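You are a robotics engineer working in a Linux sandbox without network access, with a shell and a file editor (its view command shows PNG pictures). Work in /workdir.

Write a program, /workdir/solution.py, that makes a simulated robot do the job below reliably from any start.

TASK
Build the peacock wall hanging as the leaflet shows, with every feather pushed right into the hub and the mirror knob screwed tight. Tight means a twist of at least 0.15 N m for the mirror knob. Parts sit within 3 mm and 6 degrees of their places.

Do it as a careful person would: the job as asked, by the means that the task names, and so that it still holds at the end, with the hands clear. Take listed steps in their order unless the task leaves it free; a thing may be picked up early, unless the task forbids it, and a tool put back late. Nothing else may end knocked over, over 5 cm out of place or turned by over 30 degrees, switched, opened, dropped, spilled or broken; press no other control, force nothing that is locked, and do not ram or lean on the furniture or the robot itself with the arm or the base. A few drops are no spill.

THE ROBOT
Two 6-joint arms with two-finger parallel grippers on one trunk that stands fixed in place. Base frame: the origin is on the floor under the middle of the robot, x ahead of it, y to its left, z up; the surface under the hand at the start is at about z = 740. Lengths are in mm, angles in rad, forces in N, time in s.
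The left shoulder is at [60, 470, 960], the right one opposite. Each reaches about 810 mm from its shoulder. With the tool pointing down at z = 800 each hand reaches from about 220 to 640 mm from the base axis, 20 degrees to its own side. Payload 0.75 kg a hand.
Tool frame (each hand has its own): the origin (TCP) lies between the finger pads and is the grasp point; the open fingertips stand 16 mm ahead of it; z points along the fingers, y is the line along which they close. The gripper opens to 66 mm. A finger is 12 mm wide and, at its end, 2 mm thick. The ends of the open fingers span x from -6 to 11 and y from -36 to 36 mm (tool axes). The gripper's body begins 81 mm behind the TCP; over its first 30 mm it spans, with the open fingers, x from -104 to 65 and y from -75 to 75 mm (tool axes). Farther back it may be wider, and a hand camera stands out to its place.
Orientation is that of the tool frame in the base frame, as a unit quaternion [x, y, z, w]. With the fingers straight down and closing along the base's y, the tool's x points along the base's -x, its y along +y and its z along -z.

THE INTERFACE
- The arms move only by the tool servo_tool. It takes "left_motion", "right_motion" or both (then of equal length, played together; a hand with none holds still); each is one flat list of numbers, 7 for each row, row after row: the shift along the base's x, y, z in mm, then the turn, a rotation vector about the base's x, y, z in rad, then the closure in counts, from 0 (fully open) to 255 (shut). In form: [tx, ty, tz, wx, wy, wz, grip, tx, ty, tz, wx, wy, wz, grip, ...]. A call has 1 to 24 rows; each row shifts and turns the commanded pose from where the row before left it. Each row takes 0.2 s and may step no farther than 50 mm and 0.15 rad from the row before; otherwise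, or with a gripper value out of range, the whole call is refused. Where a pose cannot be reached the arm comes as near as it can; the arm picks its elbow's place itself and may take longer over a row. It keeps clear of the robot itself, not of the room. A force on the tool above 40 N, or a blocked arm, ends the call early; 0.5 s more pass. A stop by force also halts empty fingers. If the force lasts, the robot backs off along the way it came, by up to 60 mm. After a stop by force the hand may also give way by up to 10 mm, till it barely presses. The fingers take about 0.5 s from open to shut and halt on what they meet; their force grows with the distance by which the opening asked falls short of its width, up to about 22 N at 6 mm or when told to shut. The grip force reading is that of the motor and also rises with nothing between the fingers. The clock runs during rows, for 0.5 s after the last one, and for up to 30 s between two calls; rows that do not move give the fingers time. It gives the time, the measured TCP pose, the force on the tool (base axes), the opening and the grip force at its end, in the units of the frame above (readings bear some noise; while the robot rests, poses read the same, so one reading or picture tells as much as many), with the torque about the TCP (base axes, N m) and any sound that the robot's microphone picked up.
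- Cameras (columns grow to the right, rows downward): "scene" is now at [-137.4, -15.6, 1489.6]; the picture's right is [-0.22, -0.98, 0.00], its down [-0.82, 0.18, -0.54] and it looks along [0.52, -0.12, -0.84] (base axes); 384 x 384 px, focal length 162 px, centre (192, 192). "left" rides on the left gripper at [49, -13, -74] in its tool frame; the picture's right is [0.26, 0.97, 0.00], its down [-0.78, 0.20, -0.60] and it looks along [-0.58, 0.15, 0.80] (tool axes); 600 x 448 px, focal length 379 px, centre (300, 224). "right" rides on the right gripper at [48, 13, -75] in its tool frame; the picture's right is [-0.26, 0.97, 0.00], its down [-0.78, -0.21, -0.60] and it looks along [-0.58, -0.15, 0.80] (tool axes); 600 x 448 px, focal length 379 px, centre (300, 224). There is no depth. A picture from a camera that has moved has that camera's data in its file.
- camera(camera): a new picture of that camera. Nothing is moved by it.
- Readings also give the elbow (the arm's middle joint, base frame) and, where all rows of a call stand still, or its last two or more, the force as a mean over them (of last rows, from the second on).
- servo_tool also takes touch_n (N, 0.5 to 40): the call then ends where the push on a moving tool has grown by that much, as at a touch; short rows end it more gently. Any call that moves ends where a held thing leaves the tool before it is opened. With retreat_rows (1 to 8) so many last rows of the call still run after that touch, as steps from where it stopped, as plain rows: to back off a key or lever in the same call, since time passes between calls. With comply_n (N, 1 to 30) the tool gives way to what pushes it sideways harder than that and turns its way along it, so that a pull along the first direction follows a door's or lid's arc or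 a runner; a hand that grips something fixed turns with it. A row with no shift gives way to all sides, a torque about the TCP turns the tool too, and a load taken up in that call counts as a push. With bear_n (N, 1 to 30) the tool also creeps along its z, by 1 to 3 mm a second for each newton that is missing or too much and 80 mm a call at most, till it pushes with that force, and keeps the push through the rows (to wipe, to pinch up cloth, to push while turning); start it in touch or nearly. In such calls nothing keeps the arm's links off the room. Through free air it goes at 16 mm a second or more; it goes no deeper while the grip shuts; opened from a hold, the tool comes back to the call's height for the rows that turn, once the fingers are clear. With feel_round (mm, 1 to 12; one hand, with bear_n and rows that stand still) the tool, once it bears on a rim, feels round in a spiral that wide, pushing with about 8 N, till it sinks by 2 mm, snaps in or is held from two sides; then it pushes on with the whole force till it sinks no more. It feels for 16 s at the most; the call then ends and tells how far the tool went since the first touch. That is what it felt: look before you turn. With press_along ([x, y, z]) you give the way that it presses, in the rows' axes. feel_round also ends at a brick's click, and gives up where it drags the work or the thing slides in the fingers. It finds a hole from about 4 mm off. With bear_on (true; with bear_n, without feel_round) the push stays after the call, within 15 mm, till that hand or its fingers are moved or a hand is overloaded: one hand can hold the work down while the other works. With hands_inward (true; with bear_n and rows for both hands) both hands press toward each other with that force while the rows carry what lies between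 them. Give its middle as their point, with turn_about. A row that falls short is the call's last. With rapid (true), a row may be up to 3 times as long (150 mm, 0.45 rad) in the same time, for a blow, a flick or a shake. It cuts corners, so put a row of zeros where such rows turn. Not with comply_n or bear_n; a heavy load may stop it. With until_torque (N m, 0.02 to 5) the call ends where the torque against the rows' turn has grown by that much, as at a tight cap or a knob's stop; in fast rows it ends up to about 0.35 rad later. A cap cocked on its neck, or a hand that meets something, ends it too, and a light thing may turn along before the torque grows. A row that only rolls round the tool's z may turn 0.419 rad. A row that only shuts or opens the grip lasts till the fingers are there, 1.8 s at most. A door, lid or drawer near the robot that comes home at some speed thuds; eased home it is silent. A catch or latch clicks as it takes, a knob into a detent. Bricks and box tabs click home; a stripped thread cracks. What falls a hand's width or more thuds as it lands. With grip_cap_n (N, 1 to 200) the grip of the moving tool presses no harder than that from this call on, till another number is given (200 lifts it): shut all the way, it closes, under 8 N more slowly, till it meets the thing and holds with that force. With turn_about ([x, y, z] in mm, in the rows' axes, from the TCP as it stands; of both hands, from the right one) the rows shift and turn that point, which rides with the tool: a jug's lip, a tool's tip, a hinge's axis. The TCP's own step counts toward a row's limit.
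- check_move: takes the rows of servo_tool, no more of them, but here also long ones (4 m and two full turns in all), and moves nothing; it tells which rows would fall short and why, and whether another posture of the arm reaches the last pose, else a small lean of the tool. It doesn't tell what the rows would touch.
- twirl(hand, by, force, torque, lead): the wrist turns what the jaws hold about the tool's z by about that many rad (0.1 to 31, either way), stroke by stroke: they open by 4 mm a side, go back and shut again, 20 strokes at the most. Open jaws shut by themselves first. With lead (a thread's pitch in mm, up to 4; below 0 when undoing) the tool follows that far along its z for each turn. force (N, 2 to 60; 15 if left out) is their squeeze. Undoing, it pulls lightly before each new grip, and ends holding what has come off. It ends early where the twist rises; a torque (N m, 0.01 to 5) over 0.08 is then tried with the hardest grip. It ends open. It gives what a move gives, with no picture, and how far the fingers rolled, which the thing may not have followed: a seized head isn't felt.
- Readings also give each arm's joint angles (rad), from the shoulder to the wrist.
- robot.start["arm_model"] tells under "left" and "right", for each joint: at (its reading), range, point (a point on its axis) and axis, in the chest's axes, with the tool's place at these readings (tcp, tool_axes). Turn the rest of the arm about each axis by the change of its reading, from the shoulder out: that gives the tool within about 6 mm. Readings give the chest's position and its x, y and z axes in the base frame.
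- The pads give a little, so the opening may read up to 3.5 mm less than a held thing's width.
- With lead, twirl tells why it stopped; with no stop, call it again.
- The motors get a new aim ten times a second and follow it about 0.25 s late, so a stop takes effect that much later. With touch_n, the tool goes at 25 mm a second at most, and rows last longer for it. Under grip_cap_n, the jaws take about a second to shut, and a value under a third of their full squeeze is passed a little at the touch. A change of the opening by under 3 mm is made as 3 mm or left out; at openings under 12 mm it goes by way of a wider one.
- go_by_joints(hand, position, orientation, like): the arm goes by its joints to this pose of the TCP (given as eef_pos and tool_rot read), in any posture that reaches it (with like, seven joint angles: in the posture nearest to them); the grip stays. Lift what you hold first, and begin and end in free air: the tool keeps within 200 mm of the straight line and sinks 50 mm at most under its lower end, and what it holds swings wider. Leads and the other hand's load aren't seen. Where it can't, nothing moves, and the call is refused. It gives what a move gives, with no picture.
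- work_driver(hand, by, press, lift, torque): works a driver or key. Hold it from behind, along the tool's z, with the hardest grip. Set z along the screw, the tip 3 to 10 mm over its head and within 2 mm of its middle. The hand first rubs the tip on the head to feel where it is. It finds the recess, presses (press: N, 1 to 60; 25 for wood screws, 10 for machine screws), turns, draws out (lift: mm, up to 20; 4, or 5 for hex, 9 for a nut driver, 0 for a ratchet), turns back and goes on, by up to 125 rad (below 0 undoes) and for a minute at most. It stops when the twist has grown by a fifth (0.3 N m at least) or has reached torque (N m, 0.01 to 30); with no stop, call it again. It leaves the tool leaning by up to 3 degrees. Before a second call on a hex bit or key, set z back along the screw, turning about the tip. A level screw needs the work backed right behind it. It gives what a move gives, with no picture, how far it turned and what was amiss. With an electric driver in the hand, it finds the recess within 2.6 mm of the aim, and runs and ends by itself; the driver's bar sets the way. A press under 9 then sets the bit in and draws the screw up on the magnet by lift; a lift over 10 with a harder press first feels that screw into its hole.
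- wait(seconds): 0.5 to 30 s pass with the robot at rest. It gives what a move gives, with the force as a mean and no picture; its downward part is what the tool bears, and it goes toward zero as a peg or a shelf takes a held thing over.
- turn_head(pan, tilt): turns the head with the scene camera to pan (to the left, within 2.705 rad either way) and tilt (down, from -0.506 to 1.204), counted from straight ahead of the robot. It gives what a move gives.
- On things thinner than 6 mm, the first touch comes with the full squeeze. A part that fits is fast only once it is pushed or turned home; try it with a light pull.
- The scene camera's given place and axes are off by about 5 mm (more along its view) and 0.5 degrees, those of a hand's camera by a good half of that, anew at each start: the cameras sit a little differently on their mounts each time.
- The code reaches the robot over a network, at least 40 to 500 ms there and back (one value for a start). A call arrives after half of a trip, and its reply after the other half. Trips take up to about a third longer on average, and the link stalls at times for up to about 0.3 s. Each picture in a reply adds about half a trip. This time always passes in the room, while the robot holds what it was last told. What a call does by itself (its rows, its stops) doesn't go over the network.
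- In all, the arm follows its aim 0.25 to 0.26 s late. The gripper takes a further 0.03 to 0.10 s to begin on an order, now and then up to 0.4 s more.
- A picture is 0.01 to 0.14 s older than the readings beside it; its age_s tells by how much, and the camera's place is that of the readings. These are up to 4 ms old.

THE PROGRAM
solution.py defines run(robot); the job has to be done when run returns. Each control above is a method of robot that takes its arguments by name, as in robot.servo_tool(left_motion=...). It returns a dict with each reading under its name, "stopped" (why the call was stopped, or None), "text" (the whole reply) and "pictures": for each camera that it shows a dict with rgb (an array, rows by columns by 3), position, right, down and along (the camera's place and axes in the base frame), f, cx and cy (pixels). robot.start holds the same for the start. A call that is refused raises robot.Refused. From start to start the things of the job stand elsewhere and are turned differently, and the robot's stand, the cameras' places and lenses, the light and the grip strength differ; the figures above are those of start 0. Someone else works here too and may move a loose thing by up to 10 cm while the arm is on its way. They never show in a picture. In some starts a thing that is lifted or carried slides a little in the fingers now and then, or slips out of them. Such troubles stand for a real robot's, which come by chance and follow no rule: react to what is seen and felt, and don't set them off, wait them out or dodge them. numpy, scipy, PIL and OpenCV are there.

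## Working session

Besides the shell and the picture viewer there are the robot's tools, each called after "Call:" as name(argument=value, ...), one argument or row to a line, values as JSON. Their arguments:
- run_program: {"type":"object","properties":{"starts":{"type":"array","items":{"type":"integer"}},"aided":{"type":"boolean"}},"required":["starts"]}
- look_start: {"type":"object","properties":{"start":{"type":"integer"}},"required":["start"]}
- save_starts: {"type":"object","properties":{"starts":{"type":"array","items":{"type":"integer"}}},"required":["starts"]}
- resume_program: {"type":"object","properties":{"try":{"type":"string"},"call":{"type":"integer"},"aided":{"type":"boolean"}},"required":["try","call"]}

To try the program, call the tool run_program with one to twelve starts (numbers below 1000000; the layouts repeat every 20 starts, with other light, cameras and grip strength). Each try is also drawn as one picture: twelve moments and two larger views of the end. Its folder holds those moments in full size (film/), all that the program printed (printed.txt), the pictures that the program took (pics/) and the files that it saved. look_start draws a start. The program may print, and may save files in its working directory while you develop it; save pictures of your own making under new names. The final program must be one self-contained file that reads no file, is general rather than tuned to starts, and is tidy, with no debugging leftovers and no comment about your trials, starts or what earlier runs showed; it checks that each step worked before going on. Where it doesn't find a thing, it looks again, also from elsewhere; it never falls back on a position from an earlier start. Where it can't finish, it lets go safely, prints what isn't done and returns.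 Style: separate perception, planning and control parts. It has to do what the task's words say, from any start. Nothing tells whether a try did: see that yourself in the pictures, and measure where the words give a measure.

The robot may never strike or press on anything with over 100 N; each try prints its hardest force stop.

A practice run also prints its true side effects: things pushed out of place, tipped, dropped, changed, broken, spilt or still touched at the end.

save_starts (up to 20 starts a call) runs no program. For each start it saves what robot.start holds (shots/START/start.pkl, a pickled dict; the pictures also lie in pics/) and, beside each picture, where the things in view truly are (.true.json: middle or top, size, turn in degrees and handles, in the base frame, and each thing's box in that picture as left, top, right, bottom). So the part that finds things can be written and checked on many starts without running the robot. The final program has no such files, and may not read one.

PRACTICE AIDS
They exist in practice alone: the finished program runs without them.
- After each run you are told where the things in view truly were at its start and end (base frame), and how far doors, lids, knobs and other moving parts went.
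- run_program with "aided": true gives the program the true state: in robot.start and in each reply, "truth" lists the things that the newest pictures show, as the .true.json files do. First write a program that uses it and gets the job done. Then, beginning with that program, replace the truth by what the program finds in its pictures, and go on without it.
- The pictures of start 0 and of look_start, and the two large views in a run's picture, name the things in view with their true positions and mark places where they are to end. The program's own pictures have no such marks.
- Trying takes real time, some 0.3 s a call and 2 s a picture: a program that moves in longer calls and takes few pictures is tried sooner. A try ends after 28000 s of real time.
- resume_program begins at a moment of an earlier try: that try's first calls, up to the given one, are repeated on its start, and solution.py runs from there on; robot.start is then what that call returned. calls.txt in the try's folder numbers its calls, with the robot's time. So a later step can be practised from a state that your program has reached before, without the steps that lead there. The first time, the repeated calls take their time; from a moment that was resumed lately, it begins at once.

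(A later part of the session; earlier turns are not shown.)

```bash
cd /workdir && cat src/30_perception.py
```

```text
# ======================================================================================
# Perception
# ======================================================================================

COLOUR_WEIGHTS = np.eye(3) - 0.85 / 3


class Picture:
    """One camera picture. Points are given in the camera's frame."""

    def __init__(self, data):
        self.rgb = np.asarray(data["rgb"], np.float32)
        self.f, self.centre = data["f"], np.array([data["cx"], data["cy"]])
        axes = nearest_rotation(np.array([data["right"], data["down"], data["along"]]).T)
        self.read_pose = pose(data["position"], axes)
        self.blocked = np.zeros(self.rgb.shape[:2], np.uint8)
        self.solids = []

    def project(self, points):
        return self.centre + self.f * points[..., :2] / np.maximum(points[..., 2:], 1.0)

    def block(self, corners):
        """Marks what lies behind a convex thing near the camera."""
        hull = cv2.convexHull(np.round(self.project(corners)).astype(np.int32))
        cv2.fillConvexPoly(self.blocked, hull, 1)
        cv2.polylines(self.blocked, [hull], True, 1, 13)

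    def shows(self, points, solids=()):
        """Which points are in the picture and hidden by nothing that is known."""
        pixels, size = self.project(points), np.array(self.blocked.shape[::-1])
        seen = (points[:, 2] > 15) & np.all((pixels > 4) & (pixels < size - 4), 1)
        seen[seen] = self.blocked[tuple(pixels[seen].astype(int).T[::-1])] == 0
        for prism, frame in [*self.solids, *solids]:
            back = inverse(frame)
            eye, rays = back[:3, 3], points[seen] @ back[:3, :3].T
            levels = np.linspace(prism.bottom, prism.top, 2 + int((prism.top - prism.bottom) / 5))
            shares = (levels[:, None] - eye[2]) / np.where(np.abs(rays[:, 2]) < 1e-6, 1e-6, rays[:, 2])
            before = (1 - shares) * np.linalg.norm(rays, axis=1)
            near = prism.distance(eye + shares[..., None] * rays) < np.minimum(0.1 * before - 0.4, 1.2)
            seen[seen] = ~np.any(near & (shares > 0) & (before > 1), 0)
        return seen

    def seek_edges(self, pixels, normals, contrast, width, reach):
        """Looks along normals for steps or lines of given colours: their offsets and strengths."""
        half, rows = 12, np.arange(len(pixels))
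        offsets = np.arange(-int(2 * reach) - half, int(2 * reach) + half + 1) * 0.5
        profile = 0
        for aside in (-0.8, 0, 0.8):
            at = pixels[:, None] - 0.5 + offsets[:, None] * normals[:, None] + aside * normals[:, None, ::-1] * (-1, 1)
            at = at.astype(np.float32)
            profile = profile + cv2.remap(self.rgb, at[..., 0], at[..., 1], cv2.INTER_LINEAR,
                                          borderMode=cv2.BORDER_REPLICATE) / 3
        taps = np.arange(-half, half + 1) * 0.5
        sigma = np.clip(width / 2, 1.1, 2.2)[:, None]
        bell = np.exp(-0.5 * (taps / sigma) ** 2)
        kernel = np.where(width[:, None] > 0, 1 - (taps / sigma) ** 2, taps) * bell
        kernel -= bell * kernel.sum(1, keepdims=True) / bell.sum(1, keepdims=True)
        kernel /= np.maximum(kernel, 0).sum(1, keepdims=True)
        windows = np.lib.stride_tricks.sliding_window_view
        plain, ratio = (np.einsum("ntck,nk->ntc", windows(values, len(taps), 1), kernel)
                        for values in (profile, np.log(profile + 12)))
        weights = contrast @ COLOUR_WEIGHTS
        power = (weights * contrast).sum(1, keepdims=True)
        strength = np.einsum("ntc,nc->nt", ratio, weights / power)
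        likeness = strength * np.sqrt(power / (((ratio @ COLOUR_WEIGHTS) * ratio).sum(2) + 1e-9))
        offsets = offsets[half:-half]
        merit = np.minimum(strength, 1) * np.clip(likeness, 0, 1) ** 2 * np.exp(-0.6 * (offsets / reach) ** 2)
        merit[:, [0, -1]] = 0
        merit[:, 1:-1] *= (strength[:, 1:-1] >= strength[:, :-2]) & (strength[:, 1:-1] > strength[:, 2:])
        peak = merit.argmax(1)
        merit = merit[rows, peak]
        level = windows(profile, 9, 1)[rows, peak + half - 4].mean(-1) + 12
        slope = np.einsum("ntc,nc->nt", plain, weights / level)
        for _ in range(4):
            peak = np.clip(peak, 1, len(offsets) - 2)
            a, b, c = slope[rows, peak - 1], slope[rows, peak], slope[rows, peak + 1]
            fine = offsets[peak] + 0.5 * np.clip(0.5 * (a - c) / np.minimum(a - 2 * b + c, -1e-9), -1, 1)
            peak = peak + (c > b) - ((a > b) & (c <= b))
        return fine, merit


def visible_edges(picture, shape, frame):
    """The shape's edge samples that should show; of a wall that faces the camera, its foot."""
    edges = shape.edges.copy()
    outward = np.cross(edges["tangent"], UP)
    facing = ((inverse(frame)[:3, 3] - edges["point"]) * outward).sum(1) > 0
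    edges["point"][facing, 2] -= edges["wall"][facing]
    edges = edges[np.isfinite(edges["point"][:, 2])]
    return edges[picture.shows(apply(frame, edges["point"]), [(prism, frame @ at) for prism, at in shape.solids])]


class Fit:
    """Moves a shape from a guessed pose in the camera until its edges lie on the picture's.

    doubt tells how far the guess may be off: shifts along and turns about the shape's axes.
    """
    PIXEL_NOISE = 1.5

    def __init__(self, picture, shape, guess, doubt, reaches=(12, 8, 5, 3, 2.5)):
        self.shape, self.guess, self.prior = shape, guess, np.diag(np.array(doubt, float) ** -2)
        self.twist, self.information = np.zeros(6), np.zeros((6, 6))
        self.expected = self.matched = 0
        for reach in reaches:
            self.refine(picture, reach)
        self.frame = self.twisted(self.twist)
        self.share = self.matched / max(self.expected, 1)

    def convinces(self, share=0.5):
        return self.share > share and self.matched >= 25

    def twisted(self, twist):
        return self.guess @ pose(twist[:3]) @ turning_about(self.shape.middle, rot(twist[3:]))

    def twist_to(self, frame):
        change = inverse(self.guess) @ frame
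        return np.r_[apply(change, self.shape.middle) - self.shape.middle, rotvec(change)]

    def refine(self, picture, reach):
        frame = self.twisted(self.twist)
        edges = visible_edges(picture, self.shape, frame)
        self.expected, self.matched = len(edges), 0
        if len(edges) < 8:
            return
        points = edges["point"]
        pixels, ahead, aside = (picture.project(apply(frame, points + 0.1 * way))
                                for way in (0, edges["tangent"], np.cross(edges["tangent"], UP)))
        normals = (ahead - pixels)[:, ::-1] * (-1, 1)
        normals /= np.linalg.norm(normals, axis=1, keepdims=True) + 1e-12
        width = np.abs(((aside - pixels) * normals).sum(1)) * 10 * edges["width"]
        offsets, merit = picture.seek_edges(pixels, normals, edges["contrast"], width, reach)
        found = merit > 0.2
        points, normals, targets = points[found], normals[found], (pixels + offsets[:, None] * normals)[found]

        def misses(twist):
            return ((picture.project(apply(self.twisted(twist), points)) - targets) * normals).sum(1)

        miss, slopes = misses(self.twist), derivative(misses, self.twist)
        for scale in reach * np.array([0.5, 0.35, 0.25, 0.2, 0.17, 0.17]):
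            weighted = slopes.T / (1 + (miss / scale) ** 2) / self.PIXEL_NOISE ** 2
            self.information = weighted @ slopes
            self.twist -= np.linalg.solve(self.information + self.prior, weighted @ miss + self.prior @ self.twist)
            miss = misses(self.twist)
        self.matched = int((np.abs(miss) < 1.0).sum())


def tint(rgb):
    """Two channels of colour that do not depend on brightness."""
    logs = np.log(np.asarray(rgb, np.float32) + 12)
    return np.moveaxis(logs @ np.float32([[0.71, 0.41], [-0.71, 0.41], [0, -0.82]]), -1, 0)


@cache
def template(shape, cell):
    """The shape from above, round its middle, and how much each cell counts."""
    radius = int((np.linalg.norm(shape.outline - shape.middle[:2], axis=1).max() + 8) / cell)
    size = 2 * radius + 1
    rgb = np.full((4 * size, 4 * size, 3), COLOURS[shape.ground], np.uint8)
    inside = np.zeros(rgb.shape[:2], np.uint8)
    for colour, outline in shape.patches:
        corners = np.round(((outline - shape.middle)[:, :2] * 4 / cell + 2 * size - 0.5) * 16).astype(np.int32)
        cv2.fillPoly(rgb, [corners], COLOURS[colour], shift=4)
        cv2.fillPoly(inside, [corners], 1, shift=4)
    weight = np.float32(cv2.distanceTransform(1 - inside, cv2.DIST_L2, 5) < 4 * 7 / cell)
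    rgb, weight = (cv2.resize(image, (size, size), interpolation=cv2.INTER_AREA)
                   for image in (cv2.GaussianBlur(rgb, (0, 0), 5 / cell), weight))
    return np.dstack([weight, *(weight * tint(rgb)), weight * (tint(rgb) ** 2).sum(0)])


class TopView:
    """A square piece of a picture, redrawn as if seen from above at one height."""

    def __init__(self, picture, camera, centre, half_size, cell):
        self.cell, self.corner = cell, np.array(centre[:2]) - half_size
        ticks = np.arange(int(2 * half_size / cell)) * cell
        grid = np.stack(np.meshgrid(ticks + self.corner[0], ticks + self.corner[1]), -1)
        points = apply(inverse(camera), np.c_[grid.reshape(-1, 2), np.full(len(ticks) ** 2, centre[2])])
        valid = np.float32(picture.shows(points).reshape(grid.shape[:2]))
        at = np.float32(picture.project(points) - 0.5).reshape(grid.shape)
        blur = 0.4 * cell * picture.f / abs(camera[2, 3] - centre[2])
        self.rgb = cv2.remap(cv2.GaussianBlur(picture.rgb, (0, 0), blur), at[..., 0], at[..., 1], cv2.INTER_LINEAR)
        colours = tint(self.rgb)
        self.layers = np.array([valid, *(valid * colours), valid * (colours ** 2).sum(0)])

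    def search(self, shape, count, step=8 * DEG):
        """The best places of a shape as (score, x, y, yaw) of its middle; the score is at most 1."""
        stack = template(shape, self.cell)
        size, radius = len(self.layers[0]), len(stack) // 2
        padded = (fft.next_fast_len(size + radius, True),) * 2
        seen = fft.rfft2(self.layers, padded)
        yaws = np.arange(0, step if shape.round else 2 * np.pi, step)
        scores = []
        for yaw in yaws:
            turn = cv2.getRotationMatrix2D((radius, radius), 180 - yaw / DEG, 1)
            wanted = fft.rfft2(np.moveaxis(cv2.warpAffine(stack, turn, stack.shape[:2]), -1, 0), padded)
            products = [*(seen[:3] * wanted[0]), *(seen[0] * wanted[1:3]), seen[3] * wanted[0] + seen[0] * wanted[3],
                        seen[1] * wanted[1] + seen[2] * wanted[2]]
            sums = fft.irfft2(np.array(products), padded)[:, radius:radius + size, radius:radius + size]
            area = np.maximum(sums[0], 1)
            a, b, square, cross = sums[1:3] / area, sums[3:5] / area, sums[5] / area, sums[6] / area
            spread = square - (a * a + b * b).sum(0) + 0.3 * ((a - b) ** 2).sum(0) + 0.005
            scores.append(2 * (cross - (a * b).sum(0)) / spread * (area / stack[..., 0].sum()) ** 0.4)
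        best, turn, places = np.max(scores, 0), np.argmax(scores, 0), []
        apart = int(max(18, 0.4 * np.ptp(shape.outline, axis=0).min()) / self.cell)
        for _ in range(count):
            row, column = np.unravel_index(best.argmax(), best.shape)
            x, y = self.corner + np.array([column, row]) * self.cell
            places.append((float(best[row, column]), x, y, yaws[turn[row, column]]))
            cv2.circle(best, (int(column), int(row)), apart, -1, -1)
        return places


class Clues:
    """For each colour of a part, how much more each pixel looks like it than like what is known to be there.

    The last map is that of the part's walls, which in the shade show less by their colour than by being dark.
    """
    SHRINK = 2

    def __init__(self, picture, camera, shape, grounds, known):
        """grounds and known list shapes with their poses; the first patch of a ground hides the table."""
        self.picture, self.camera, self.shape = picture, camera, shape
        rgb = cv2.resize(picture.rgb, None, fx=1 / self.SHRINK, fy=1 / self.SHRINK, interpolation=cv2.INTER_AREA)
        seen, unlike, light = tint(rgb), {}, np.uint8(rgb.mean(2))
        for colour in COLOURS:
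            wanted = tint(COLOURS[colour])
            depth = np.clip(np.tensordot(wanted, seen, 1) / (wanted @ wanted + 1e-6), 0.7, 1.3)
            unlike[colour] = np.linalg.norm(seen - depth * wanted[:, None, None], axis=0)
        usual = np.min([unlike[colour] for colour in ("wood", "cream", "grey")], 0)
        bare = np.ones(usual.shape, bool)
        for ground, place in grounds:
            colour, outline = ground.patches[0]
            inner = self.region(apply(place, outline), cv2.erode, 15)
            usual = np.where(inner, unlike[colour], usual)
            bare &= inner | ~self.region(apply(place, outline), cv2.dilate, 21)
        patches = [(colour, apply(place, outline)) for other, place in known for colour, outline in other.patches]
        roof = np.zeros(usual.shape)
        for _, outline in patches:
            np.maximum(roof, outline[:, 2].min(), out=roof, where=self.region(outline, cv2.erode, 5))
        for (colour, outline), below in product(patches, (0, 5, 10)):
            region = self.region(outline - UP * below, cv2.dilate, 7)
            np.minimum(usual, unlike[colour], out=usual, where=region & (roof < outline[:, 2].max() + 12))
            bare &= ~region | (colour == "cream")
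        gains = np.clip(np.minimum(usual, 0.5) - np.array(list(unlike.values())), -0.25, 0.25) * 4
        dark = np.clip((0.75 - (light + 4.0) / (cv2.medianBlur(light, 21) + 4.0)) / 0.3, 0, 1)
        plain = gains[list(COLOURS).index(shape.colour)]
        gains = np.r_[gains, [np.maximum(plain, np.minimum(plain + 1.6 * dark, np.where(bare, 1, 0))).clip(-0.6)]]
        gains[:, picture.blocked[::self.SHRINK, ::self.SHRINK] > 0] = 0
        self.gains = np.pad(np.float32(gains), ((0, 0), (1, 1), (1, 1)))

    def region(self, outline, reshape, by):
        """The pixels within an outline on the table."""
        mask = np.zeros(self.picture.blocked[::self.SHRINK, ::self.SHRINK].shape, np.uint8)
        points = apply(inverse(self.camera), outline)
        if points[:, 2].max() > 20:
            points[:, 2] = np.maximum(points[:, 2], 20)
            cv2.fillPoly(mask, [np.int32(self.picture.project(points) / self.SHRINK)], 1)
        return reshape(mask, np.ones((by, by), np.uint8)) > 0

    def gain(self, points, colours):
        """At points in the camera's frame, from -1 to 1, and 0 where nothing shows."""
        pixels = np.clip(self.picture.project(points) / self.SHRINK + 1, 0, np.array(self.gains.shape[:0:-1]) - 1)
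        return self.gains[(colours, *np.moveaxis(pixels.astype(int), -1, 0)[::-1])]

    def trace(self, points):
        """How much there is of the part's walls or back at points over the table."""
        points = apply(inverse(self.camera), points)
< truncated lines 267-498 >
... fits = []
        for shape in shapes:
            for score, x, y, yaw in view.search(shape, 3 if large else 6, (5 if large else 8) * DEG):
                if score > 0.25:
                    place = flat(x, y, centre[2], yaw) @ pose(-shape.middle)
                    fits.append(self.fit_lying(picture, shape, place, 9 if large else 5))
                    fits[-1].score = score
        return fits

    def learn(self, picture, thing, fit, calibrate=True):
        """Takes in where a thing was seen; if that is far from where it lay, it has been moved."""
        def predict(values):
            return inverse(self.camera(picture, values[4:] if calibrate else None)) @ flat(*values[:4])

        keys = (thing, picture.arm, "jitter") if calibrate else (thing,)
        if not self.belief.update(keys, predict, fit, gate=22):
            seen = self.camera(picture) @ fit.frame
            thing.put(flat(*seen[:2, 3], thing.place[2, 3], yaw_of(seen)), (30, 30, 1, 0.3))
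            self.belief.update(keys, predict, fit)
        for arm in self.arms:
            arm.offsets = self.belief[arm]

    def follow(self, picture, thing, roam=0):
        """Finds a thing where it is believed to be, or else up to roam from there; it seldom turns on the spot."""
        def merit(fit):
            step = step_between(thing.place, self.camera(picture) @ fit.frame)
            return fit.share * fit.matched / (1 + abs(step[5]) * (1.5 if norm(step[:2]) < 15 else 0.4))

        fit = self.fit_lying(picture, thing.shape, thing.place, 4)
        if not fit.convinces(0.7):
            fit = max(fit, self.fit_lying(picture, thing.shape, thing.place, 10), key=merit)
        if roam and not fit.convinces(0.6):
            fit = max([fit, *self.find(picture, [thing.shape], thing.middle, roam + 60)], key=merit)
        place = self.camera(picture) @ fit.frame
        others = [self.fit_lying(picture, thing.shape, place @ turn, 4) for turn in thing.shape.look_alikes]
        if max([fit, *others], key=merit) is not fit: log("RETRY alias", fit.matched, max(o.matched for o in others))  # DBG
        fit = max([fit, *others], key=merit)
        log("    follow", thing.shape.name, fit.matched, fit.expected)  # DBG
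        seen = fit.convinces(0.5 if fit.matched < 75 else 0.36)
        if seen:
            self.learn(picture, thing, fit)
        return seen

    def in_hand(self, picture, shape, held):
        """The fit of a held part, whose pose in the tool frame was the one given."""
        guess = inverse(self.mounts[picture.arm]) @ held
        fits = []
        for shift in (0, -5, 5):
            fits.append(Fit(picture, shape, shifted(guess, guess[:3, :3] @ held[0, :3] * shift),
                            (3, 3, 3, 0.06, 0.06, 0.08), reaches=(20, 14, 9, 5, 3, 2.5)))
        return max(fits, key=lambda fit: fit.matched)


class Bench:
    """What is known of the things on the table."""

    def __init__(self, vision):
        self.vision, self.loose, self.filled, self.last_seen = vision, [], (), {}
        self.board = self.leaflet = self.front = self.tint_of_wood = None
        self.trays, self.fixtures, self.scene_error = [], [], np.zeros(3)

    def thing(self, name, place, doubt=(30, 30, 2, 0.3)):
        return Thing(self.vision.belief, SHAPES[name]).put(place, doubt)

    def survey(self, picture):
        """Finds the board, the trays, the leaflet and the table's edge in a picture of the scene camera."""
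        view = TableMap.overview(picture)
        score, x, y, yaw = view.search(SHAPES["board"], 1, 5 * DEG)[0]
        self.tint_of_wood = TableMap.tint_round(view, (x, y))
        table = TableMap(view, self.tint_of_wood)
        trays = [table.find_box(*TRAY_HALF, (side * (table.y - y) > 150) & (table.x < 650)) for side in (1, -1)]
        leaflet = table.find_box(0, LEAFLET_HALF_WIDTH, (table.x > x + 60) & (table.x < 850) & (np.abs(table.y) < 300))
        log("survey", score, x, y, yaw / DEG, [(s, desc(t)) for s, t in trays + [leaflet]])  # DBG
        if min(score, leaflet[0], *(tray[0] for tray in trays)) < 0.5:
            return False
        self.board = self.thing("board", flat(x, y, TABLE_Z + BOARD_THICKNESS, yaw) @ pose(-SHAPES["board"].middle))
        self.trays = [self.thing("tray", place) for _, place in trays]
        self.leaflet = self.thing("leaflet", leaflet[1])
        self.fixtures = [self.leaflet, self.thing("stand", np.eye(4))]
        self.front = table.front(min(apply(tray.place, tray.shape.rim)[:, 0].min() for tray in self.trays))
        return True

    def realign(self, error):
        """Takes out the scene camera's error, as it shows in the board's place unless that has been moved."""
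        if norm(error[:2] / (55, 25)) < 1:
            self.scene_error, self.front = error, self.front - error[0]
            for thing in (*self.trays, self.leaflet):
                thing.put(shifted(thing.place, -error), (30, 30, 2, 0.3))

    def resurvey(self, picture):
        """Notes where a tray is now, if a picture of the scene camera shows that it has been moved."""
        table = TableMap(TableMap.overview(picture), self.tint_of_wood)
        for tray in self.trays:
            x, y, _ = tray.middle
            score, place = table.find_box(*TRAY_HALF, np.hypot(table.x - x, table.y - y) < 150, 90)
            place = shifted(place, -self.scene_error)
            log("resurvey", round(score, 2), desc(place), desc(tray.place))  # DBG
            if score > 0.5 and norm(step_between(tray.place, place) * (1, 1, 0, 0, 0, 200)) > 30:
                tray.put(place, (30, 30, 2, 0.3))

    def solids(self, without=()):
        """Every known solid with its pose."""
        things = [self.board, *self.trays, *self.fixtures, *self.loose]
        return [solid for thing in things if thing and thing not in without for solid in thing.solids(thing.place)]

    def ground(self, point):
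        """The height of the surface that a part lies on at a point."""
        if self.board.covers(point):
            return TABLE_Z + BOARD_THICKNESS
        return TABLE_Z + TRAY_FLOOR * any(tray.covers(point) for tray in self.trays)

    def mark(self, seat, filled):
        self.filled = tuple(other for other in SEATS if (filled if other is seat else other in self.filled))
        self.board.shape = board_with(self.filled)

    def seat_of(self, part):
        """The seat in which a loose part sticks, or None."""
        place = inverse(self.board.place) @ part.place
        return next((seat for seat in SEATS if seat.shape is part.shape and seat.has_taken(place)), None)

    def seats_near(self, part):
        """The open seats on which a loose part may be caught."""
        middle = apply(inverse(self.board.place), part.middle)
        return [seat for seat in SEATS if seat.shape is part.shape and seat not in self.filled
                and norm(middle - apply(seat.place, part.shape.middle)) < 35]

    def parts(self, shape):
        return [part for part in self.loose if part.shape is shape]

    def board_and_riders(self):
        """The board and the loose parts that lie flat on it."""
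        return [self.board, *(part for part in self.loose if not part.tumbled and self.board.covers(part.middle))]

    def in_view(self, picture, thing):
        """How many of a thing's edge samples a picture should show."""
        return len(visible_edges(picture, thing.shape, inverse(self.vision.camera(picture)) @ thing.place))

    def observe(self, picture, centre, half_size):
        """Brings the loose parts in a square round a point up to date, and the trays."""
        vision = self.vision
        for tray in self.trays:
            self.refine_tray(picture, tray)
        wanted = list({seat.shape: None for seat in SEATS if seat not in self.filled})
        fits = vision.find(picture, wanted, (*centre[:2], TABLE_Z + TRAY_FLOOR + PART_THICKNESS), half_size)
        camera, seen = vision.camera(picture), []
        taken = [(seat.shape, inverse(camera) @ self.board.place @ seat.place) for seat in self.filled]
        taken += [(part.shape, inverse(camera) @ part.place) for part in self.loose if part.tumbled]
        for fit in sorted(fits, key=lambda fit: -fit.score - fit.share):
            place = camera @ fit.frame
            log("      fit", fit.shape.name, round(fit.score, 2), fit.matched, fit.expected, desc(place))  # DBG
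            if (fit.score + fit.share > 1.1 and fit.convinces()
                    and not any(fixture.covers(apply(place, fit.shape.middle)) for fixture in self.fixtures)
                    and not any(same_spot(picture, fit.shape, fit.frame, *other) for other in taken)):
                taken.append((fit.shape, fit.frame))
                seen.append(self.record(picture, fit, place))
        for part in self.loose:
            if (part not in seen and not part.tumbled and np.abs(part.middle - centre)[:2].max() < half_size
                    and self.in_view(picture, part) > 0.5 * len(part.shape.edges) and not vision.follow(picture, part)
                    and vision.fit_lying(picture, part.shape, part.place, 4).share < 0.35):
                self.forget(part)
        log("    observe", [(p.shape.name, p.middle.round().tolist(), round(yaw_of(p.place) / DEG)) for p in seen])  # DBG

    def forget(self, part):
        self.loose = [other for other in self.loose if other is not part]
        self.last_seen[part.shape] = part.middle

    def record(self, picture, fit, place):
        middle = apply(place, fit.shape.middle)
        there = [part for part in self.loose if not part.tumbled and norm((part.middle - middle)[:2]) < 18]
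        part = next((part for part in there if part.shape is fit.shape), None) or self.thing(fit.shape.name, place)
        part.put(flat(*place[:2, 3], self.ground(middle), yaw_of(place)), (10, 10, 1.5, 0.2))
        self.vision.learn(picture, part, fit)
        if part.shape.round:
            part.turn_to(yaw_of(self.board.place))
        self.loose = [other for other in self.loose if other not in there] + [part]
        return part

    def clues(self, picture, shape):
        """What a picture shows beyond the things that are known; seated feathers have some play."""
        grounds = [(thing.shape, thing.place) for thing in (*self.trays, self.board)]
        known = [(thing.shape, thing.place) for thing in (self.board, *self.loose)]
        known += [(seat.shape, self.board.place @ seat.place @ flat(0, 0, 0, turn * DEG))
                  for seat, turn in product(self.filled, (-4, 4)) if seat.slides]
        return Clues(picture, self.vision.camera(picture), shape, grounds, known)

    def traces(self, views, centre, half_size, heights):
        """The spots round a point where views show most of a part's colour, and the area of that in square mm."""
        ticks = np.arange(-half_size, half_size + 1, 3.0)
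        grid = np.stack(np.meshgrid(ticks + centre[0], ticks + centre[1], np.add(heights, TABLE_Z)), -1).reshape(-1, 3)
        x, y, _ = apply(inverse(self.leaflet.place), grid).T
        on_table = (grid[:, 0] > max(STAND_FRONT, self.front - 40)) & (np.abs(grid[:, 1]) < STAND_HALF_WIDTH - 60)
        grid = grid[on_table & ((x < -5) | (np.abs(y) > LEAFLET_HALF_WIDTH + x))]
        amounts = np.mean([view.trace(grid) for view in views], 0)
        best = np.argsort(-amounts)[:40 * len(heights)]
        return grid[best], 9 * amounts[best].sum() / len(heights)

    def make_out(self, views, shape, centre):
        """A part that lies near a point in any way, or None."""
        heights = (5, 11, 17, 23, 30, 41, 53)
        spots, _ = self.traces(views, centre, 105, heights if self.board.covers(centre) else heights[:5])
        if not len(spots):
            return None
        place, area = find_tumbled(views, shape, spots, TABLE_Z + (50 if any(map(self.board.covers, spots)) else 17))
        log("  EXAMINED", shape.name, "area %.0f" % area, "tilt %.0f" % (np.arccos(place[2, 2].clip(-1, 1)) / DEG), desc(place), np.ptp(apply(place, shape.rim)[:, 2]).round(), apply(place, shape.corners)[:, 2].min().round())  # DBG
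        _FOUND.append((_CALLS[1], len(views), shape.name, centre, place, area))  # DBG
        return Tumbled(shape, place) if area > 100 else None

    def settled(self, part):
        """A tumbled part as one that lies flat, if it does."""
        place, rim, level = part.place, apply(part.place, part.shape.rim), self.ground(part.middle)
        if place[2, 2] < 0.99 or np.abs(rim[:, 2] - level).max() > 4.5 or np.ptp(rim[:, 2]) > 5:
            return part
        return self.thing(part.shape.name, flat(*place[:2, 3], level, yaw_of(place)), (4, 4, 1.5, 0.1))

    def refine_tray(self, picture, tray):
        """A short piece of the rim may only confirm a tray's place, for other edges look like it."""
        count = self.in_view(picture, tray)
        if count > 25:
            guesses = [(0, 0, 5), (0, 0, 12), *product((0, -20, 20), (0, -20, 20), [20])][:11 if count > 110 else 1]
            fit = max((self.vision.fit_lying(picture, tray.shape, shifted(tray.place, (x, y, 0)), spread)
                       for x, y, spread in guesses), key=lambda fit: fit.matched)
            if fit.convinces(0.6):
                tray.stirred()
                self.vision.learn(picture, tray, fit, calibrate=False)
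            log("    tray", fit.matched, fit.expected, desc(tray.place))  # DBG

    def hide_behind_board(self, picture, without=None):
        frame = inverse(self.vision.camera(picture)) @ self.board.place
        shape = board_with(tuple(seat for seat in self.filled if seat is not without))
        picture.solids = [(prism, frame @ at) for prism, at in shape.solids]
        return frame

    def check(self, picture, seat):
        """The pose of the part at a seat in the board's frame, or None if it does not show well there."""
        board = self.hide_behind_board(picture, seat)
        doubt = (4, 4, 0.15, 0.002, 0.002, 0.1) if seat.slides else (0.6, 0.6, 4, 0.03, 0.03, 0.03)
        fits = [Fit(picture, seat.shape, board @ seat.before(back), doubt) for back in (0, 5, 10, 15)]
        if seat is KNOB_SEAT and not any(fit.convinces() for fit in fits):
            cocked = (seat.before(5) @ pose(rotation=rot(heading(yaw * DEG) / 4)) for yaw in range(0, 360, 60))
            fits = [Fit(picture, seat.shape, board @ place, (2, 2, 3, 0.12, 0.12, 0.03)) for place in cocked]
        fit, picture.solids = max(fits, key=lambda fit: fit.matched), []
        log("    check", seat.shape.name, fit.matched, fit.expected, len(seat.shape.edges))  # DBG
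        return inverse(board) @ fit.frame if fit.convinces() and fit.matched > 0.3 * len(seat.shape.edges) else None


def same_spot(picture, shape, frame, other_shape, other_frame):
    """Whether two fitted shapes explain the same spot of a picture."""
    a, b = apply(frame, shape.middle), apply(other_frame, other_shape.middle)
    return norm(picture.project(a) - picture.project(b)) * a[2] / picture.f < 22
```

```bash
cd /workdir && sed -n 265,500p src/30_perception.py; cat /tmp/t4.py; cat dev/t_tray.py; cat dev/rp.py
```

```text
        """How much there is of the part's walls or back at points over the table."""
        points = apply(inverse(self.camera), points)
        return self.gain(points, -1).clip(0) + 0.4 * self.gain(points, list(COLOURS).index(self.shape.back)).clip(0)

    def support(self, places):
        """For each of many poses of the part, the area in square mm that it would explain."""
        points, areas, colours = self.shape.skin
        frames = inverse(self.camera) @ places
        turns = frames[:, :3, :3].transpose(0, 2, 1)
        rays = points @ turns + frames[:, None, :3, 3]
        facing = np.maximum(-np.einsum("npk,npk->np", areas @ turns, rays), 0)
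        distance = np.median(rays[:, 0, 2])
        return (facing * distance ** 2 / np.maximum(rays[..., 2], 40) ** 3 * self.gain(rays, colours)).sum(1)


def find_tumbled(views, shape, spots, ceiling):
    """The pose of a part, lying any way up near some spots, that explains the most of several views; and how much.

    Its lowest point is no higher than ceiling.
    """
    random, count, brood = np.random.default_rng(0), 6000, 480

    def poses(turns, centres):
        places = np.tile(np.eye(4), (len(centres), 1, 1))
        places[:, :3, :3], places[:, :3, 3] = turns.as_matrix(), centres - turns.apply(shape.centre)
        lowest = (places[:, 2, :3] @ shape.corners.T).min(1)
        places[:, 2, 3] = np.clip(places[:, 2, 3] + lowest, TABLE_Z - 1, ceiling) - lowest
        return places

    def jiggled(places, size):
        noise = random.normal(size=(len(places), 6)) * size * random.uniform(0.1, 1, (len(places), 1)) ** 2
        turns = Rotation.from_rotvec(noise[:, 3:] / 25) * Rotation.from_matrix(places[:, :3, :3])
        return poses(turns, places[:, :3, :3] @ shape.centre + places[:, :3, 3] + noise[:, :3])

    def support(places):
        resting = np.exp(-(np.sin(2 * np.arccos(places[:, 2, 2].clip(-1, 1))) / 0.15) ** 2)
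        return np.mean([view.support(places) for view in views], 0) * (1 + resting * (0.2 if shape.round else 0.04))

    spins, yaws = random.uniform(-np.pi, np.pi, (2, count))
    slender = np.ptp(shape.outline[:, 0]) > 2 * np.ptp(shape.outline[:, 1])
    turns = Rotation.from_euler("zxz", np.c_[spins * (not slender), np.arange(count) % 4 * np.pi / 2, yaws])
    walls = random.choice(shape.rim, count) - shape.centre * (1, 1, 0)
    places = poses(turns, random.choice(spots, count) - turns.apply(walls))
    scores = support(places)
    places = places[np.concatenate([np.argsort(-scores[side::4])[:12] * 4 + side for side in range(4)])]
    for size, keep in zip(np.geomspace(10, 1.5, 40), np.geomspace(48, 3, 40).astype(int)):
        tries = np.r_[places, jiggled(np.tile(places, (brood // len(places), 1, 1)), size)]
        scores = support(tries).reshape(-1, len(places))
        best = scores.argmax(0) * len(places) + np.arange(len(places))
        places = tries[best[np.argsort(-scores.max(0))[:keep]]]
    return places[0], scores.max()


class TableMap:
    """Where the scene camera sees the table's bare wood."""

    def __init__(self, view, tint_of_wood):
        unlike = np.linalg.norm(view.layers[1:3] - tint_of_wood[:, None, None], axis=0)
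        self.view, self.wood = view, np.float32(np.clip(1.5 - unlike / 0.12, 0, 1))
        ticks = np.arange(len(self.wood)) * view.cell
        self.x, self.y = np.meshgrid(ticks + view.corner[0], ticks + view.corner[1])

    @staticmethod
    def overview(picture):
        return TopView(picture, picture.read_pose, (480, 0, TABLE_Z + 8), 680, 5.0)

    @staticmethod
    def tint_round(view, board_middle):
        cells = (ellipse(board_middle, 185, count=90) - view.corner) / view.cell
        columns, rows = cells.astype(int).clip(0, len(view.rgb) - 1).T
        ring = view.layers[1:3, rows, columns]
        return np.median(ring[:, ring[1] > 0.8 * np.median(ring[1])], 1)

    def find_box(self, back, half, allowed, turn=40):
        """The best place of a box that hides the wood from -back to back along x, or from 0 on, as (score, place)."""
        ticks = np.arange(-50, 51) * self.view.cell
        grid, best = np.stack(np.meshgrid(ticks, ticks), -1), (-1.0, None)
        for yaw in np.arange(-turn, turn + 1, 2) * DEG:
            x, y = np.moveaxis(grid @ rot_z(yaw)[:2, :2], -1, 0)
            outside = np.maximum(np.abs(x) - back if back else -x, np.abs(y) - half)
            kernel = outside * np.exp(-0.5 * (outside / 10) ** 2) * (back > 0 or x < 40)
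            kernel = np.where(kernel > 0, kernel / kernel[kernel > 0].sum(), -kernel / kernel[kernel < 0].sum())
            scores = cv2.filter2D(self.wood, -1, np.float32(kernel)) * allowed
            peak = np.unravel_index(scores.argmax(), scores.shape)
            if scores[peak] > best[0]:
                best = scores[peak], flat(self.x[peak], self.y[peak], TABLE_Z, yaw)
        return best

    def front(self, limit):
        """The x at which the table's flat top begins: behind the last long, straight edge short of a limit."""
        logs = np.log(self.view.rgb[np.abs(self.y[:, 0]) < 620] + 12.0)
        steps, x = np.median(np.linalg.norm(logs[:, 2:] - logs[:, :-2], axis=2), 0), self.x[0, 1:-1]
        return min(max(x[(steps > 0.22) & (x > STAND_FRONT) & (x < limit + 20)], default=limit) + 12, limit)


class Belief:
    """Named groups of uncertain numbers with one common covariance."""

    def __init__(self):
        self.mean, self.cover, self.slots = np.zeros(0), np.zeros((0, 0)), {}

    def __getitem__(self, key):
        return self.mean[self.slots[key]]

    def reset(self, key, mean, doubt):
        if key not in self.slots:
            self.slots[key] = np.arange(len(mean)) + len(self.mean)
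            self.mean, self.cover = np.pad(self.mean, (0, len(mean))), np.pad(self.cover, (0, len(mean)))
        slots = self.slots[key]
        self.mean[slots], self.cover[slots], self.cover[:, slots] = mean, 0, 0
        self.loosen(key, doubt)

    def loosen(self, key, doubt):
        self.cover[self.slots[key], self.slots[key]] += np.square(doubt)

    def update(self, keys, predict, fit, gate=np.inf):
        """Takes in a fit, whose pose predict tells from these groups, unless it surprises too much."""
        slots = np.concatenate([self.slots[key] for key in keys])
        cover = self.cover[np.ix_(slots, slots)]
        prior, change = np.linalg.inv(cover), np.zeros(len(slots))

        def miss(by):
            return fit.twist_to(predict(self.mean[slots] + by)) - fit.twist

        for _ in range(4):
            slopes = derivative(miss, change)
            after = np.linalg.inv(prior + slopes.T @ fit.information @ slopes)
            change -= after @ (prior @ change + slopes.T @ (fit.information @ miss(change) - fit.prior @ fit.twist))
        if change @ prior @ change > gate:
            return False
        gain = self.cover[:, slots] @ prior
        self.mean = self.mean + gain @ change
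        self.cover -= gain @ (cover - after) @ gain.T
        return True


class Thing:
    """Something that lies flat; the belief holds its x, y, z and yaw."""
    tumbled = False

    def __init__(self, belief, shape):
        self.belief, self.shape = belief, shape

    def put(self, place, doubt):
        self.belief.reset(self, [*place[:3, 3], yaw_of(place)], doubt)
        return self

    def turn_to(self, yaw):
        self.belief.mean[self.belief.slots[self][3]] = yaw

    def stirred(self, shift=3.0, turn=0.04):
        self.belief.loosen(self, (shift, shift, 0.05, turn))

    @property
    def place(self):
        return flat(*self.belief[self])

    @property
    def middle(self):
        return apply(self.place, self.shape.middle)

    def solids(self, place):
        return [(prism, place @ at) for prism, at in self.shape.solids]

    def covers(self, point):
        return self.shape.solids[0][0].distance(apply(inverse(self.place), point)) < 0


class Tumbled:
    """A part that lies tilted, on its edge or face down."""
    tumbled = True

    def __init__(self, shape, place):
        self.shape, self.place, self.middle = shape, place, apply(place, shape.centre)
        corners = apply(place, shape.corners)
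        self.hull = Prism(cv2.convexHull(np.float32(corners[:, :2]))[:, 0], corners[:, 2].min(), corners[:, 2].max())

    def stirred(self):
        """Its pose is measured anew once it has been touched."""

    def solids(self, _place):
        return [(self.hull, np.eye(4))]


class Vision:
    """Finds things with the hand cameras, and on the way learns how far the joints' readings are off."""
    JOINT_DOUBT = np.array([0.018, 0.012, 0.015, 0.05, 0.045, 0.045])
    JITTER = (0.2, 0.2, 0.2, 0.0012, 0.0012, 0.0012)

    def __init__(self, robot, arms):
        self.robot, self.arms, self.belief = robot, arms, Belief()
        self.mounts, self.last_joints = {}, {arm: arm.joints for arm in arms}
        for arm in arms:
            self.belief.reset(arm, np.zeros(6), self.JOINT_DOUBT)

    def shoot(self, arm):
        picture = Picture(self.robot.camera(camera=arm.side)["pictures"][arm.side])
        picture.arm, picture.joints = arm, arm.joints
        if arm not in self.mounts:
            self.mounts[arm] = self.measure_mount(picture)
        tool = inverse(self.mounts[arm])
        for side in (1, -1):
            picture.block(apply(tool, finger_corners(arm.opening, side)))
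        self.belief.loosen(arm, 0.001 * np.sqrt(np.abs(arm.joints - self.last_joints[arm]).max()) * np.ones(6))
        self.belief.reset("jitter", np.zeros(6), self.JITTER)
        self.last_joints[arm] = arm.joints
        return picture

    @staticmethod
    def measure_mount(picture):
        """Where the camera sits on its hand, from how it sees the open fingers."""
        given = inverse(picture.read_pose) @ picture.arm.linkage.forward(picture.joints)
        fit = Fit(picture, fingertip_shape(picture.arm.opening), given, (9, 9, 9, 0.008, 0.008, 0.008),
                  reaches=(36, 28, 20, 12, 8, 5, 3, 2.5))
        return inverse(fit.frame if fit.share > 0.6 else given)

    def camera(self, picture, errors=None):
        errors = np.r_[self.belief[picture.arm], self.belief["jitter"]] if errors is None else errors
        tool = stepped(picture.arm.linkage.forward(picture.joints + errors[:6]), errors[6:12])
        return tool @ self.mounts[picture.arm]

    def fit_lying(self, picture, shape, place, spread):
        """Fits a shape that lies flat within about spread of a place."""
        slots, slopes = self.belief.slots[picture.arm], picture.arm.linkage.jacobian(picture.joints)[3:5]
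        tilt = np.sqrt(np.trace(slopes @ self.belief.cover[np.ix_(slots, slots)] @ slopes.T)) + 0.005
        guess = inverse(self.camera(picture)) @ place
        reach = np.clip(spread * picture.f / max(apply(guess, shape.middle)[2], 50), 5, 24)
        return Fit(picture, shape, guess, (spread, spread, 5, tilt, tilt, 0.1), np.geomspace(reach, 2.5, 5))

    def find(self, picture, shapes, centre, half_size):
        """Fits of shapes in a square round a point at the height of their tops."""
        camera, large = self.camera(picture), shapes[0].name == "board"
        view = TopView(picture, camera, np.add(centre, UP * 10 * large), half_size, 3.0 if large else 2.0)
        fits = []
        for shape in shapes:
            for score, x, y, yaw in view.search(shape, 3 if large else 6, (5 if large else 8) * DEG):
exec(open('dev/rp.py').read())
run='055_start4410'; ims=[]
for n in (36,57,59):
    p,s,t=recorded(run,n); T,S=pickle.load(open(f'runs/{run}/truth.pkl','rb'))
    f=Fit(p,SHAPES['tray'],inverse(s['camera'])@S[n+1]['trays'][1],(5,5,5,.01,.01,.1),(6,4,2.5)); print(f.matched,f.expected,desc(s['camera']@f.frame))
    ims.append(draw(p,[(SHAPES['tray'],f.frame)]))
save(tile(ims,3))
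exec(open('dev/rp.py').read())
for run in sys.argv[1:]:
    run=run.split('/')[-1]
    T,S=pickle.load(open(f'runs/{run}/truth.pkl','rb')); L=open(f'runs/{run}/log.txt').read().split('\n')
    sv=[l for l in L if ' survey' in l][-1]; nums=lambda s: list(map(float,re.findall(r'-?\d+\.?\d*',s)))
    n0=min(k for k in T if T[k] and any('board' in t['name'] for t in T[k]) and sum('tray' in t['name'] for t in T[k])==2)
    tr={t['name']:t for t in T[n0]}
    ks=sorted(S); out=[]
    for name,i in (('long feather tray',0),('peacock piece tray',1)):
        c=np.array(tr[name]['centre'][:2]); e=[]
        first=[k for k in ks if S[k]['trays']]
        for k in (first[0],)+tuple(k for k in (14,40,100) if k in S):
            e.append((np.array(S[k]['trays'][i])[:2,3]-c).round().astype(int).tolist())
        out.append(e)
    b=nums(sv.split('survey')[1])[1:3]
    print(run,'board',(np.array(b)-tr['peacock board']['centre'][:2]).round().astype(int).tolist(),'L',*out[0],'R',*out[1])
exec(open('dev/lib.py').read())
import os, io, zlib, base64, re
sys.path.insert(0,'dev')
from pic import files
def st(v): return '[%.1f %.1f %.1f | %.1f %.1f %.1f]' % (*v[:3], *(v[3:] / DEG))
def gd(g): return 'w%.0f lean(%.0f %.0f)' % (g.width, *np.degrees(np.arcsin(g.frame[:2, 2])))
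_CALLS=[0,0]
_d=open('exp/dbg.py').read(); exec(_d[_d.index('def _names'):_d.index('_SHOTS = {}')])
def states(run): return sorted(int(re.findall(r'\d+',f)[-1]) for f in glob.glob(f'runs/{run}/state_*.bin'))
def job_at(run,call): return _load(open(f'runs/{run}/state_{max(s for s in states(run) if s<=call)}.bin').read(),None)
def shot(run,n,job,opening=66):
    f=files(run)[n-1]; side='left' if 'left' in f else 'right'; arm=[a for a in job.hands if a.side==side][0]
    S=start_of(int(run.split('start')[1])%20); p=Picture(loadpic(f)); p.arm=arm
    given=inverse(arm.linkage.forward(joints_of(S[side+'_joint angles'])))@Picture(S['pictures'][side]).read_pose
    p.joints=arm.linkage.solve(p.read_pose@inverse(given)); blockf(p,job.vision.mounts[arm],opening); return p
def recorded(run,n):
    """picture n with the recorded camera, board, load"""
    T,S=pickle.load(open(f"runs/{run}/truth.pkl","rb")); s=S[n]; p=Picture(loadpic(files(run)[n-1+int(os.environ.get("OFF",0))])); blockf(p,s['mount'],s['opening'])
    if s['load']: p.solids=[(pr,inverse(s['mount'])@s['held']@at) for pr,at in SHAPES[s['load']].solids]
    return p,s,T.get(n)
```

```bash
cd /workdir && cat src/60_job.py
```

```text
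# ======================================================================================
# The job
# ======================================================================================

class Job:
    ATTEMPTS = 6
    MOST_MOVES = 80
    TOLERANCE = 2.0
    SIDES = (0.0, 1.3, -1.3)

    def __init__(self, robot):
        self.robot = robot
        arms = [Arm(robot, side) for side in ("left", "right")]
        arms[0].other, arms[1].other = arms[::-1]
        self.vision = Vision(robot, arms)
        self.bench = Bench(self.vision)
        self.planner = Planner(self.bench, arms)
        self.hands = {arm: Hand(arm, self.bench, self.planner) for arm in arms}
        self.active, self.tight = None, False
        self.drags, self.moves, self.searches = 8, 0, 0
        self.refits, self.fumbles, self.unfound = Counter(), Counter(), Counter()

    def use(self, arm):
        """The hand of an arm, with the other one out of its way."""
        self.hands[arm.other].park()
        self.active = self.hands[arm]
        return self.active

    def look_at(self, point, height, turn=0.0, arms=None, slantwise=False):
        """A picture of a point on the table, or None if no hand can get one."""
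        for arm in arms or self.planner.nearest_arms(point):
            tool = self.planner.viewpoint(arm, point, height, turn, slantwise)
            if tool is not None:
                return self.use(arm).look_from(tool)
        return None

    def overview(self):
        """A picture of the whole table, with the hands out of the way."""
        for hand in self.hands.values():
            hand.park()
        return Picture(self.robot.camera(camera="scene")["pictures"]["scene"])

    def survey(self):
        for arm, hand in self.hands.items():
            hand.rise()
            self.vision.shoot(arm)
            hand.park()
        for pan, tilt in ((0, 0.91), (0, 0.75), (0.25, 1.0), (-0.25, 1.0)):
            self.robot.turn_head(pan=pan, tilt=tilt)
            if self.bench.survey(self.overview()):
                return
        raise Setback("the board, the trays and the leaflet do not all show")

    def find_board(self, arm=None, turn=0.0):
        """A picture of the board, whose place is then known."""
        board = self.bench.board
        for height, more in ((150, 0), (230, 0), (230, 1), (300, -1)):
            picture = self.look_at(board.place[:3, 3], height, turn + more, arm and [arm])
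            if picture and self.vision.follow(picture, board, roam=140):
                return picture
        raise Setback("the board does not show")

    def calibrate(self, arm):
        """Views of the board from three sides tell how far the joints' readings are off."""
        for turn in self.SIDES:
            self.find_board(arm, turn)
            log("cal", arm.side, arm.offsets * 1e3, desc(self.bench.board.place))  # DBG

    def open_seats(self, seats=SEATS):
        return [seat for seat in seats if seat not in self.bench.filled]

    def missing(self):
        """How many parts of each shape the open seats need beyond those that are known."""
        return Counter(seat.shape for seat in self.open_seats()) - Counter(part.shape for part in self.bench.loose)

    def scan(self, point, height=210, turn=0.0):
        picture = self.look_at(point, height, turn)
        if picture:
            self.bench.observe(picture, point, 190)
        return picture

    def examine(self, shape, point):
        """Looks at a point slantwise from three sides, for a part that may lie any way up."""
        bench, part = self.bench, None
        for _ in range(3):
            pictures = (self.look_at(point, 95, turn + 0.3 * np.sin(self.searches), slantwise=True)
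                        for turn in (0.0, 2.0, -2.0))
            views = [bench.clues(picture, shape) for picture in pictures if picture]
            part = bench.make_out(views, shape, point) if views else None
            if part is None or norm((part.middle - point)[:2]) < 30:
                break
            point = part.middle
        if part:
            bench.loose.append(part if self.fumbles[shape] > 1 else bench.settled(part))

    def search(self):
        """Looks for the missing parts where they were last, and from there outward over the table."""
        bench = self.bench
        self.searches += 1
        if any(self.fumbles[shape] > 1 for shape in self.missing()):
            bench.resurvey(self.overview())
        tracked = [shape for shape in self.missing() if shape in bench.last_seen and self.fumbles[shape] % 4 < 3]
        for shape in tracked:
            self.examine(shape, bench.last_seen[shape])
        for height, turn in ((210, 0.0), (170, 1.2 * (-1) ** self.searches)):
            points = [np.array(point) for point in product((300, 490, 680), range(-600, 601, 200), [TABLE_Z])]
            while points and self.missing():
                shape = next(iter(self.missing()))
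                hint = np.mean([part.middle for part in bench.parts(shape)] or [bench.board.middle], 0)
                points.sort(key=lambda point: norm((point - bench.last_seen.get(shape, hint))[:2]))
                point = points.pop(0)
                picture = self.scan(point, height, turn)
                if picture and shape in self.missing() and (turn or shape in tracked):
                    spots, area = bench.traces([bench.clues(picture, shape)], point, 130, (10,))
                    log("    traces", shape.name, round(area), spots[:1].round())  # DBG
                    if area > 90:
                        self.examine(shape, np.median(spots, 0))
        self.unfound = self.missing()

    def review(self, seat, picture):
        """Tells whether a picture shows a seat's part; if that is not home, it counts as loose again."""
        bench = self.bench
        place = bench.check(picture, seat)
        if place is None:
            return False
        log("  review", SEATS.index(seat), seat.shape.name, desc(inverse(seat.place) @ place), "error %.1f" % seat.error(place))  # DBG
        allowed = min(self.TOLERANCE + 0.4 * self.refits[seat], 3.0)
        cocked = place[2, 2] < np.cos(9 * DEG)
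        bench.mark(seat, seat.has_taken(place) and not cocked if seat is KNOB_SEAT else seat.error(place) < allowed)
        if seat not in bench.filled:
            log("RETRY refit", seat.shape.name)  # DBG
            self.refits[seat] += 1
            place = bench.board.place @ place
            part = Tumbled(seat.shape, place) if cocked else bench.thing(seat.shape.name, place, (2, 2, 1, 0.05))
            bench.loose.append(part)
        return True

    def inspect(self, seats, picture=None):
        """Looks at seats, from other sides if need be; one whose part does not show counts as open."""
        board, unseen, views = self.bench.board, list(seats), Counter()
        while unseen:
            board.stirred()
            if picture and self.vision.follow(picture, board, roam=100):
                unseen = [seat for seat in unseen if not self.review(seat, picture)]
            if unseen and views[unseen[0]] == len(self.SIDES):
                self.bench.mark(unseen.pop(0), False)
            if unseen:
                spot = apply(board.place @ unseen[0].place, unseen[0].shape.middle)
                picture = self.look_at((spot + board.place[:3, 3]) / 2, 140, self.SIDES[views[unseen[0]]])
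                views[unseen[0]] += 1

    def confirm(self, seat):
        self.active.arm.grip(66)
        self.inspect([seat], self.vision.shoot(self.active.arm))

    def plan(self, seats):
        """The board is drawn into reach while it is bare, for feathers shake loose on the way."""
        bench, planner = self.bench, self.planner
        for part in bench.loose:
            if part.tumbled and (move := planner.righting_move(part)):
                return move
        bench.loose = [bench.settled(part) if part.tumbled else part for part in bench.loose]
        parts = [part for part in bench.loose if not part.tumbled and any(part.shape is seat.shape for seat in seats)]
        if not parts:
            return None
        move = planner.board_move(SEATS) if self.drags and not bench.filled else None
        self.drags = self.drags - 1 if move else 0
        if move is None and planner.overhang() > 22:
            move = planner.board_move(seats)
        return move or planner.next_move(parts, seats) or planner.board_move(seats, parts)

    def approach(self, move):
        """Looks at a thing from above; returns the move as it is best in the light of that, or None."""
        hand = self.use(move.arm)
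        hand.arm.set_opening(66)
        hand.hover(move.tool)
        if move.thing.tumbled:
            return move
        picture, before = self.vision.shoot(hand.arm), move.tool
        if move.thing is self.bench.board:
            move.thing.stirred()
            seen = self.vision.follow(picture, move.thing, roam=140)
            return move if seen and norm((move.tool - before)[:3, 3]) < 10 else None
        self.bench.observe(picture, move.thing.middle, 130)
        if move.thing not in self.bench.loose or norm(step_between(before, move.tool) * (1, 1, 1, 99, 99, 99)) > 15:
            return None
        if move.nudges:
            return move
        picks = [pick for pick in self.planner.picks(move.thing, [move.grasp]) if pick.arm is move.arm]
        if not picks or picks[0].cost > move.cost + 1:
            return None
        move.opening = picks[0].opening
        return move

    def carry_out(self, move):
        hand = self.active
        if move.nudges:
            return hand.nudge(move)
        hand.take(move)
        if move.thing is self.bench.board:
            hand.drag(move.place)
            hand.arm.grip(66)
            if not self.vision.follow(self.vision.shoot(hand.arm), move.thing, roam=60):
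                self.find_board()
            log("  dragged", desc(move.thing.place))  # DBG
        elif move.seat is None:
            hand.put_down(move.place)
        else:
            hand.mount(move.seat)
            self.confirm(move.seat)

    def advance(self, seats):
        """Makes one move toward filling the seats, once every part is accounted for."""
        self.moves += 1
        if self.moves > self.MOST_MOVES:
            raise Setback("too many moves have come to nothing")
        if self.missing() - self.unfound:
            self.search()
        self.unfound &= self.missing()
        move = self.plan(seats)
        if move is None:
            self.look_again(seats)
            seats = self.open_seats(seats)
            move = self.plan(seats)
        if seats:
            self.attempt(move)

    def look_again(self, seats):
        """With no move in sight, doubts where the board and the parts for the seats are."""
        self.planner.misses.clear()
        self.find_board()
        for part in self.bench.loose:
            if part.tumbled or self.bench.seat_of(part) or any(part.shape is seat.shape for seat in seats):
                self.distrust(part)
        self.search()

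    def distrust(self, part):
        """The part will be looked for anew, first at a seat that it is close to."""
        self.fumbles[part.shape] += 1
        self.bench.forget(part)
        self.inspect(self.bench.seats_near(part))

    def attempt(self, move):
        if move is None:
            raise Setback("nothing in reach would help")
        log("MOVE", move.arm.side, move.thing.shape.name, desc(move.thing.place), gd(move.grasp), "cost %.1f" % move.cost, "seat %d" % SEATS.index(move.seat) if move.seat else desc(move.place), "TUMBLED" * move.thing.tumbled)  # DBG
        try:
            if self.approach(move):
                self.carry_out(move)
                self.fumbles[move.thing.shape] = 0
            else:
                self.planner.failures[move.thing, move.arm, move.grasp] += 0.3
                self.fumbles[move.thing.shape] += move.thing not in self.bench.loose
                log("RETRY approach")  # DBG
        except Setback as setback:
            print("Setback:", setback)
            self.planner.failures[move.thing, move.arm, move.grasp] += 1.5
            self.take_stock(move)

    def take_stock(self, move):
        """After a move has failed, empties the hand and finds out what has become of the thing."""
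        at_seat, left_lying = self.active.engaged, move.thing in self.bench.loose
        self.active.recover()
        if at_seat:
            self.confirm(move.seat)
        elif left_lying:
            self.planner.misses.append(apply(move.tool, FINGERTIP))
            self.distrust(move.thing)

    def fill(self, step):
        """Carries out one step of the leaflet, and puts right what shifts meanwhile."""
        seats = [seat for seat in SEATS if seat in step or seat.slides and SEATS.index(seat) < SEATS.index(step[0])]
        while True:
            if not self.open_seats(seats):
                self.inspect(seats)
            if not self.open_seats(seats):
                return
            self.advance(next(filter(None, map(self.open_seats, LEAFLET_STEPS.values()))))

    def tighten(self):
        """One hand holds the board down while the other one screws the knob tight."""
        self.fill([KNOB_SEAT])
        while (plan := self.planner.knob_plan(self.bench.board.place)) is None:
            self.attempt(self.planner.board_move([KNOB_SEAT]))
        turner, holder = self.hands[plan[0]], self.use(plan[0].other)
        holder.bear_on(plan[1], Hand.HOLDING_FORCE)
        self.active = turner
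        self.tight = turner.screw()
        turner.rise(turner.arm.tool[2, 3] + 50)
        holder.park()
        if not self.tight:
            raise Setback("the knob does not get tight")

    def persist(self, action, *arguments):
        """Carries out an action, and begins it again after a setback."""
        for _ in range(self.ATTEMPTS):
            try:
                return action(*arguments)
            except Exception as setback:
                if not isinstance(setback, Setback): log("PRINT CRASH", _trace())  # DBG
                print("Setback:", setback)
                self.empty_hands()
        raise Setback("the same step has failed again and again")

    def empty_hands(self):
        for hand in sorted(self.hands.values(), key=lambda hand: hand is not self.active):
            hand.recover()

    def prepare(self):
        self.persist(self.survey)
        surveyed = self.bench.board.middle
        for arm in self.hands:
            self.persist(self.calibrate, arm)
        self.bench.realign((surveyed - self.bench.board.middle) * (1, 1, 0))
        for tray, x in product(self.bench.trays[::-1], (-75, 75)):
            self.persist(self.scan, apply(tray.place, (x, 0, 0)))
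        self.persist(self.search)

    def build(self):
        for step in LEAFLET_STEPS.values():
            self.persist(self.fill, step)
        self.persist(self.tighten)
        self.persist(self.fill, [KNOB_SEAT])

    def withdraw(self):
        self.empty_hands()
        for hand in self.hands.values():
            try:
                hand.park()
            except Exception as setback:
                print("Setback:", setback)

    def report(self):
        undone = [title for title, seats in LEAFLET_STEPS.items() if self.open_seats(seats)]
        undone += ["tightening the knob"] * (not self.tight)
        print(f"Not done: {', '.join(undone)}." if undone else "The peacock is built, and its knob is tight.")


def run(robot):
    job = Job(robot)
    try:
        job.prepare()
        job.build()
    except Setback as setback:
        print("Giving up:", setback)
    job.withdraw()
    job.report()
```

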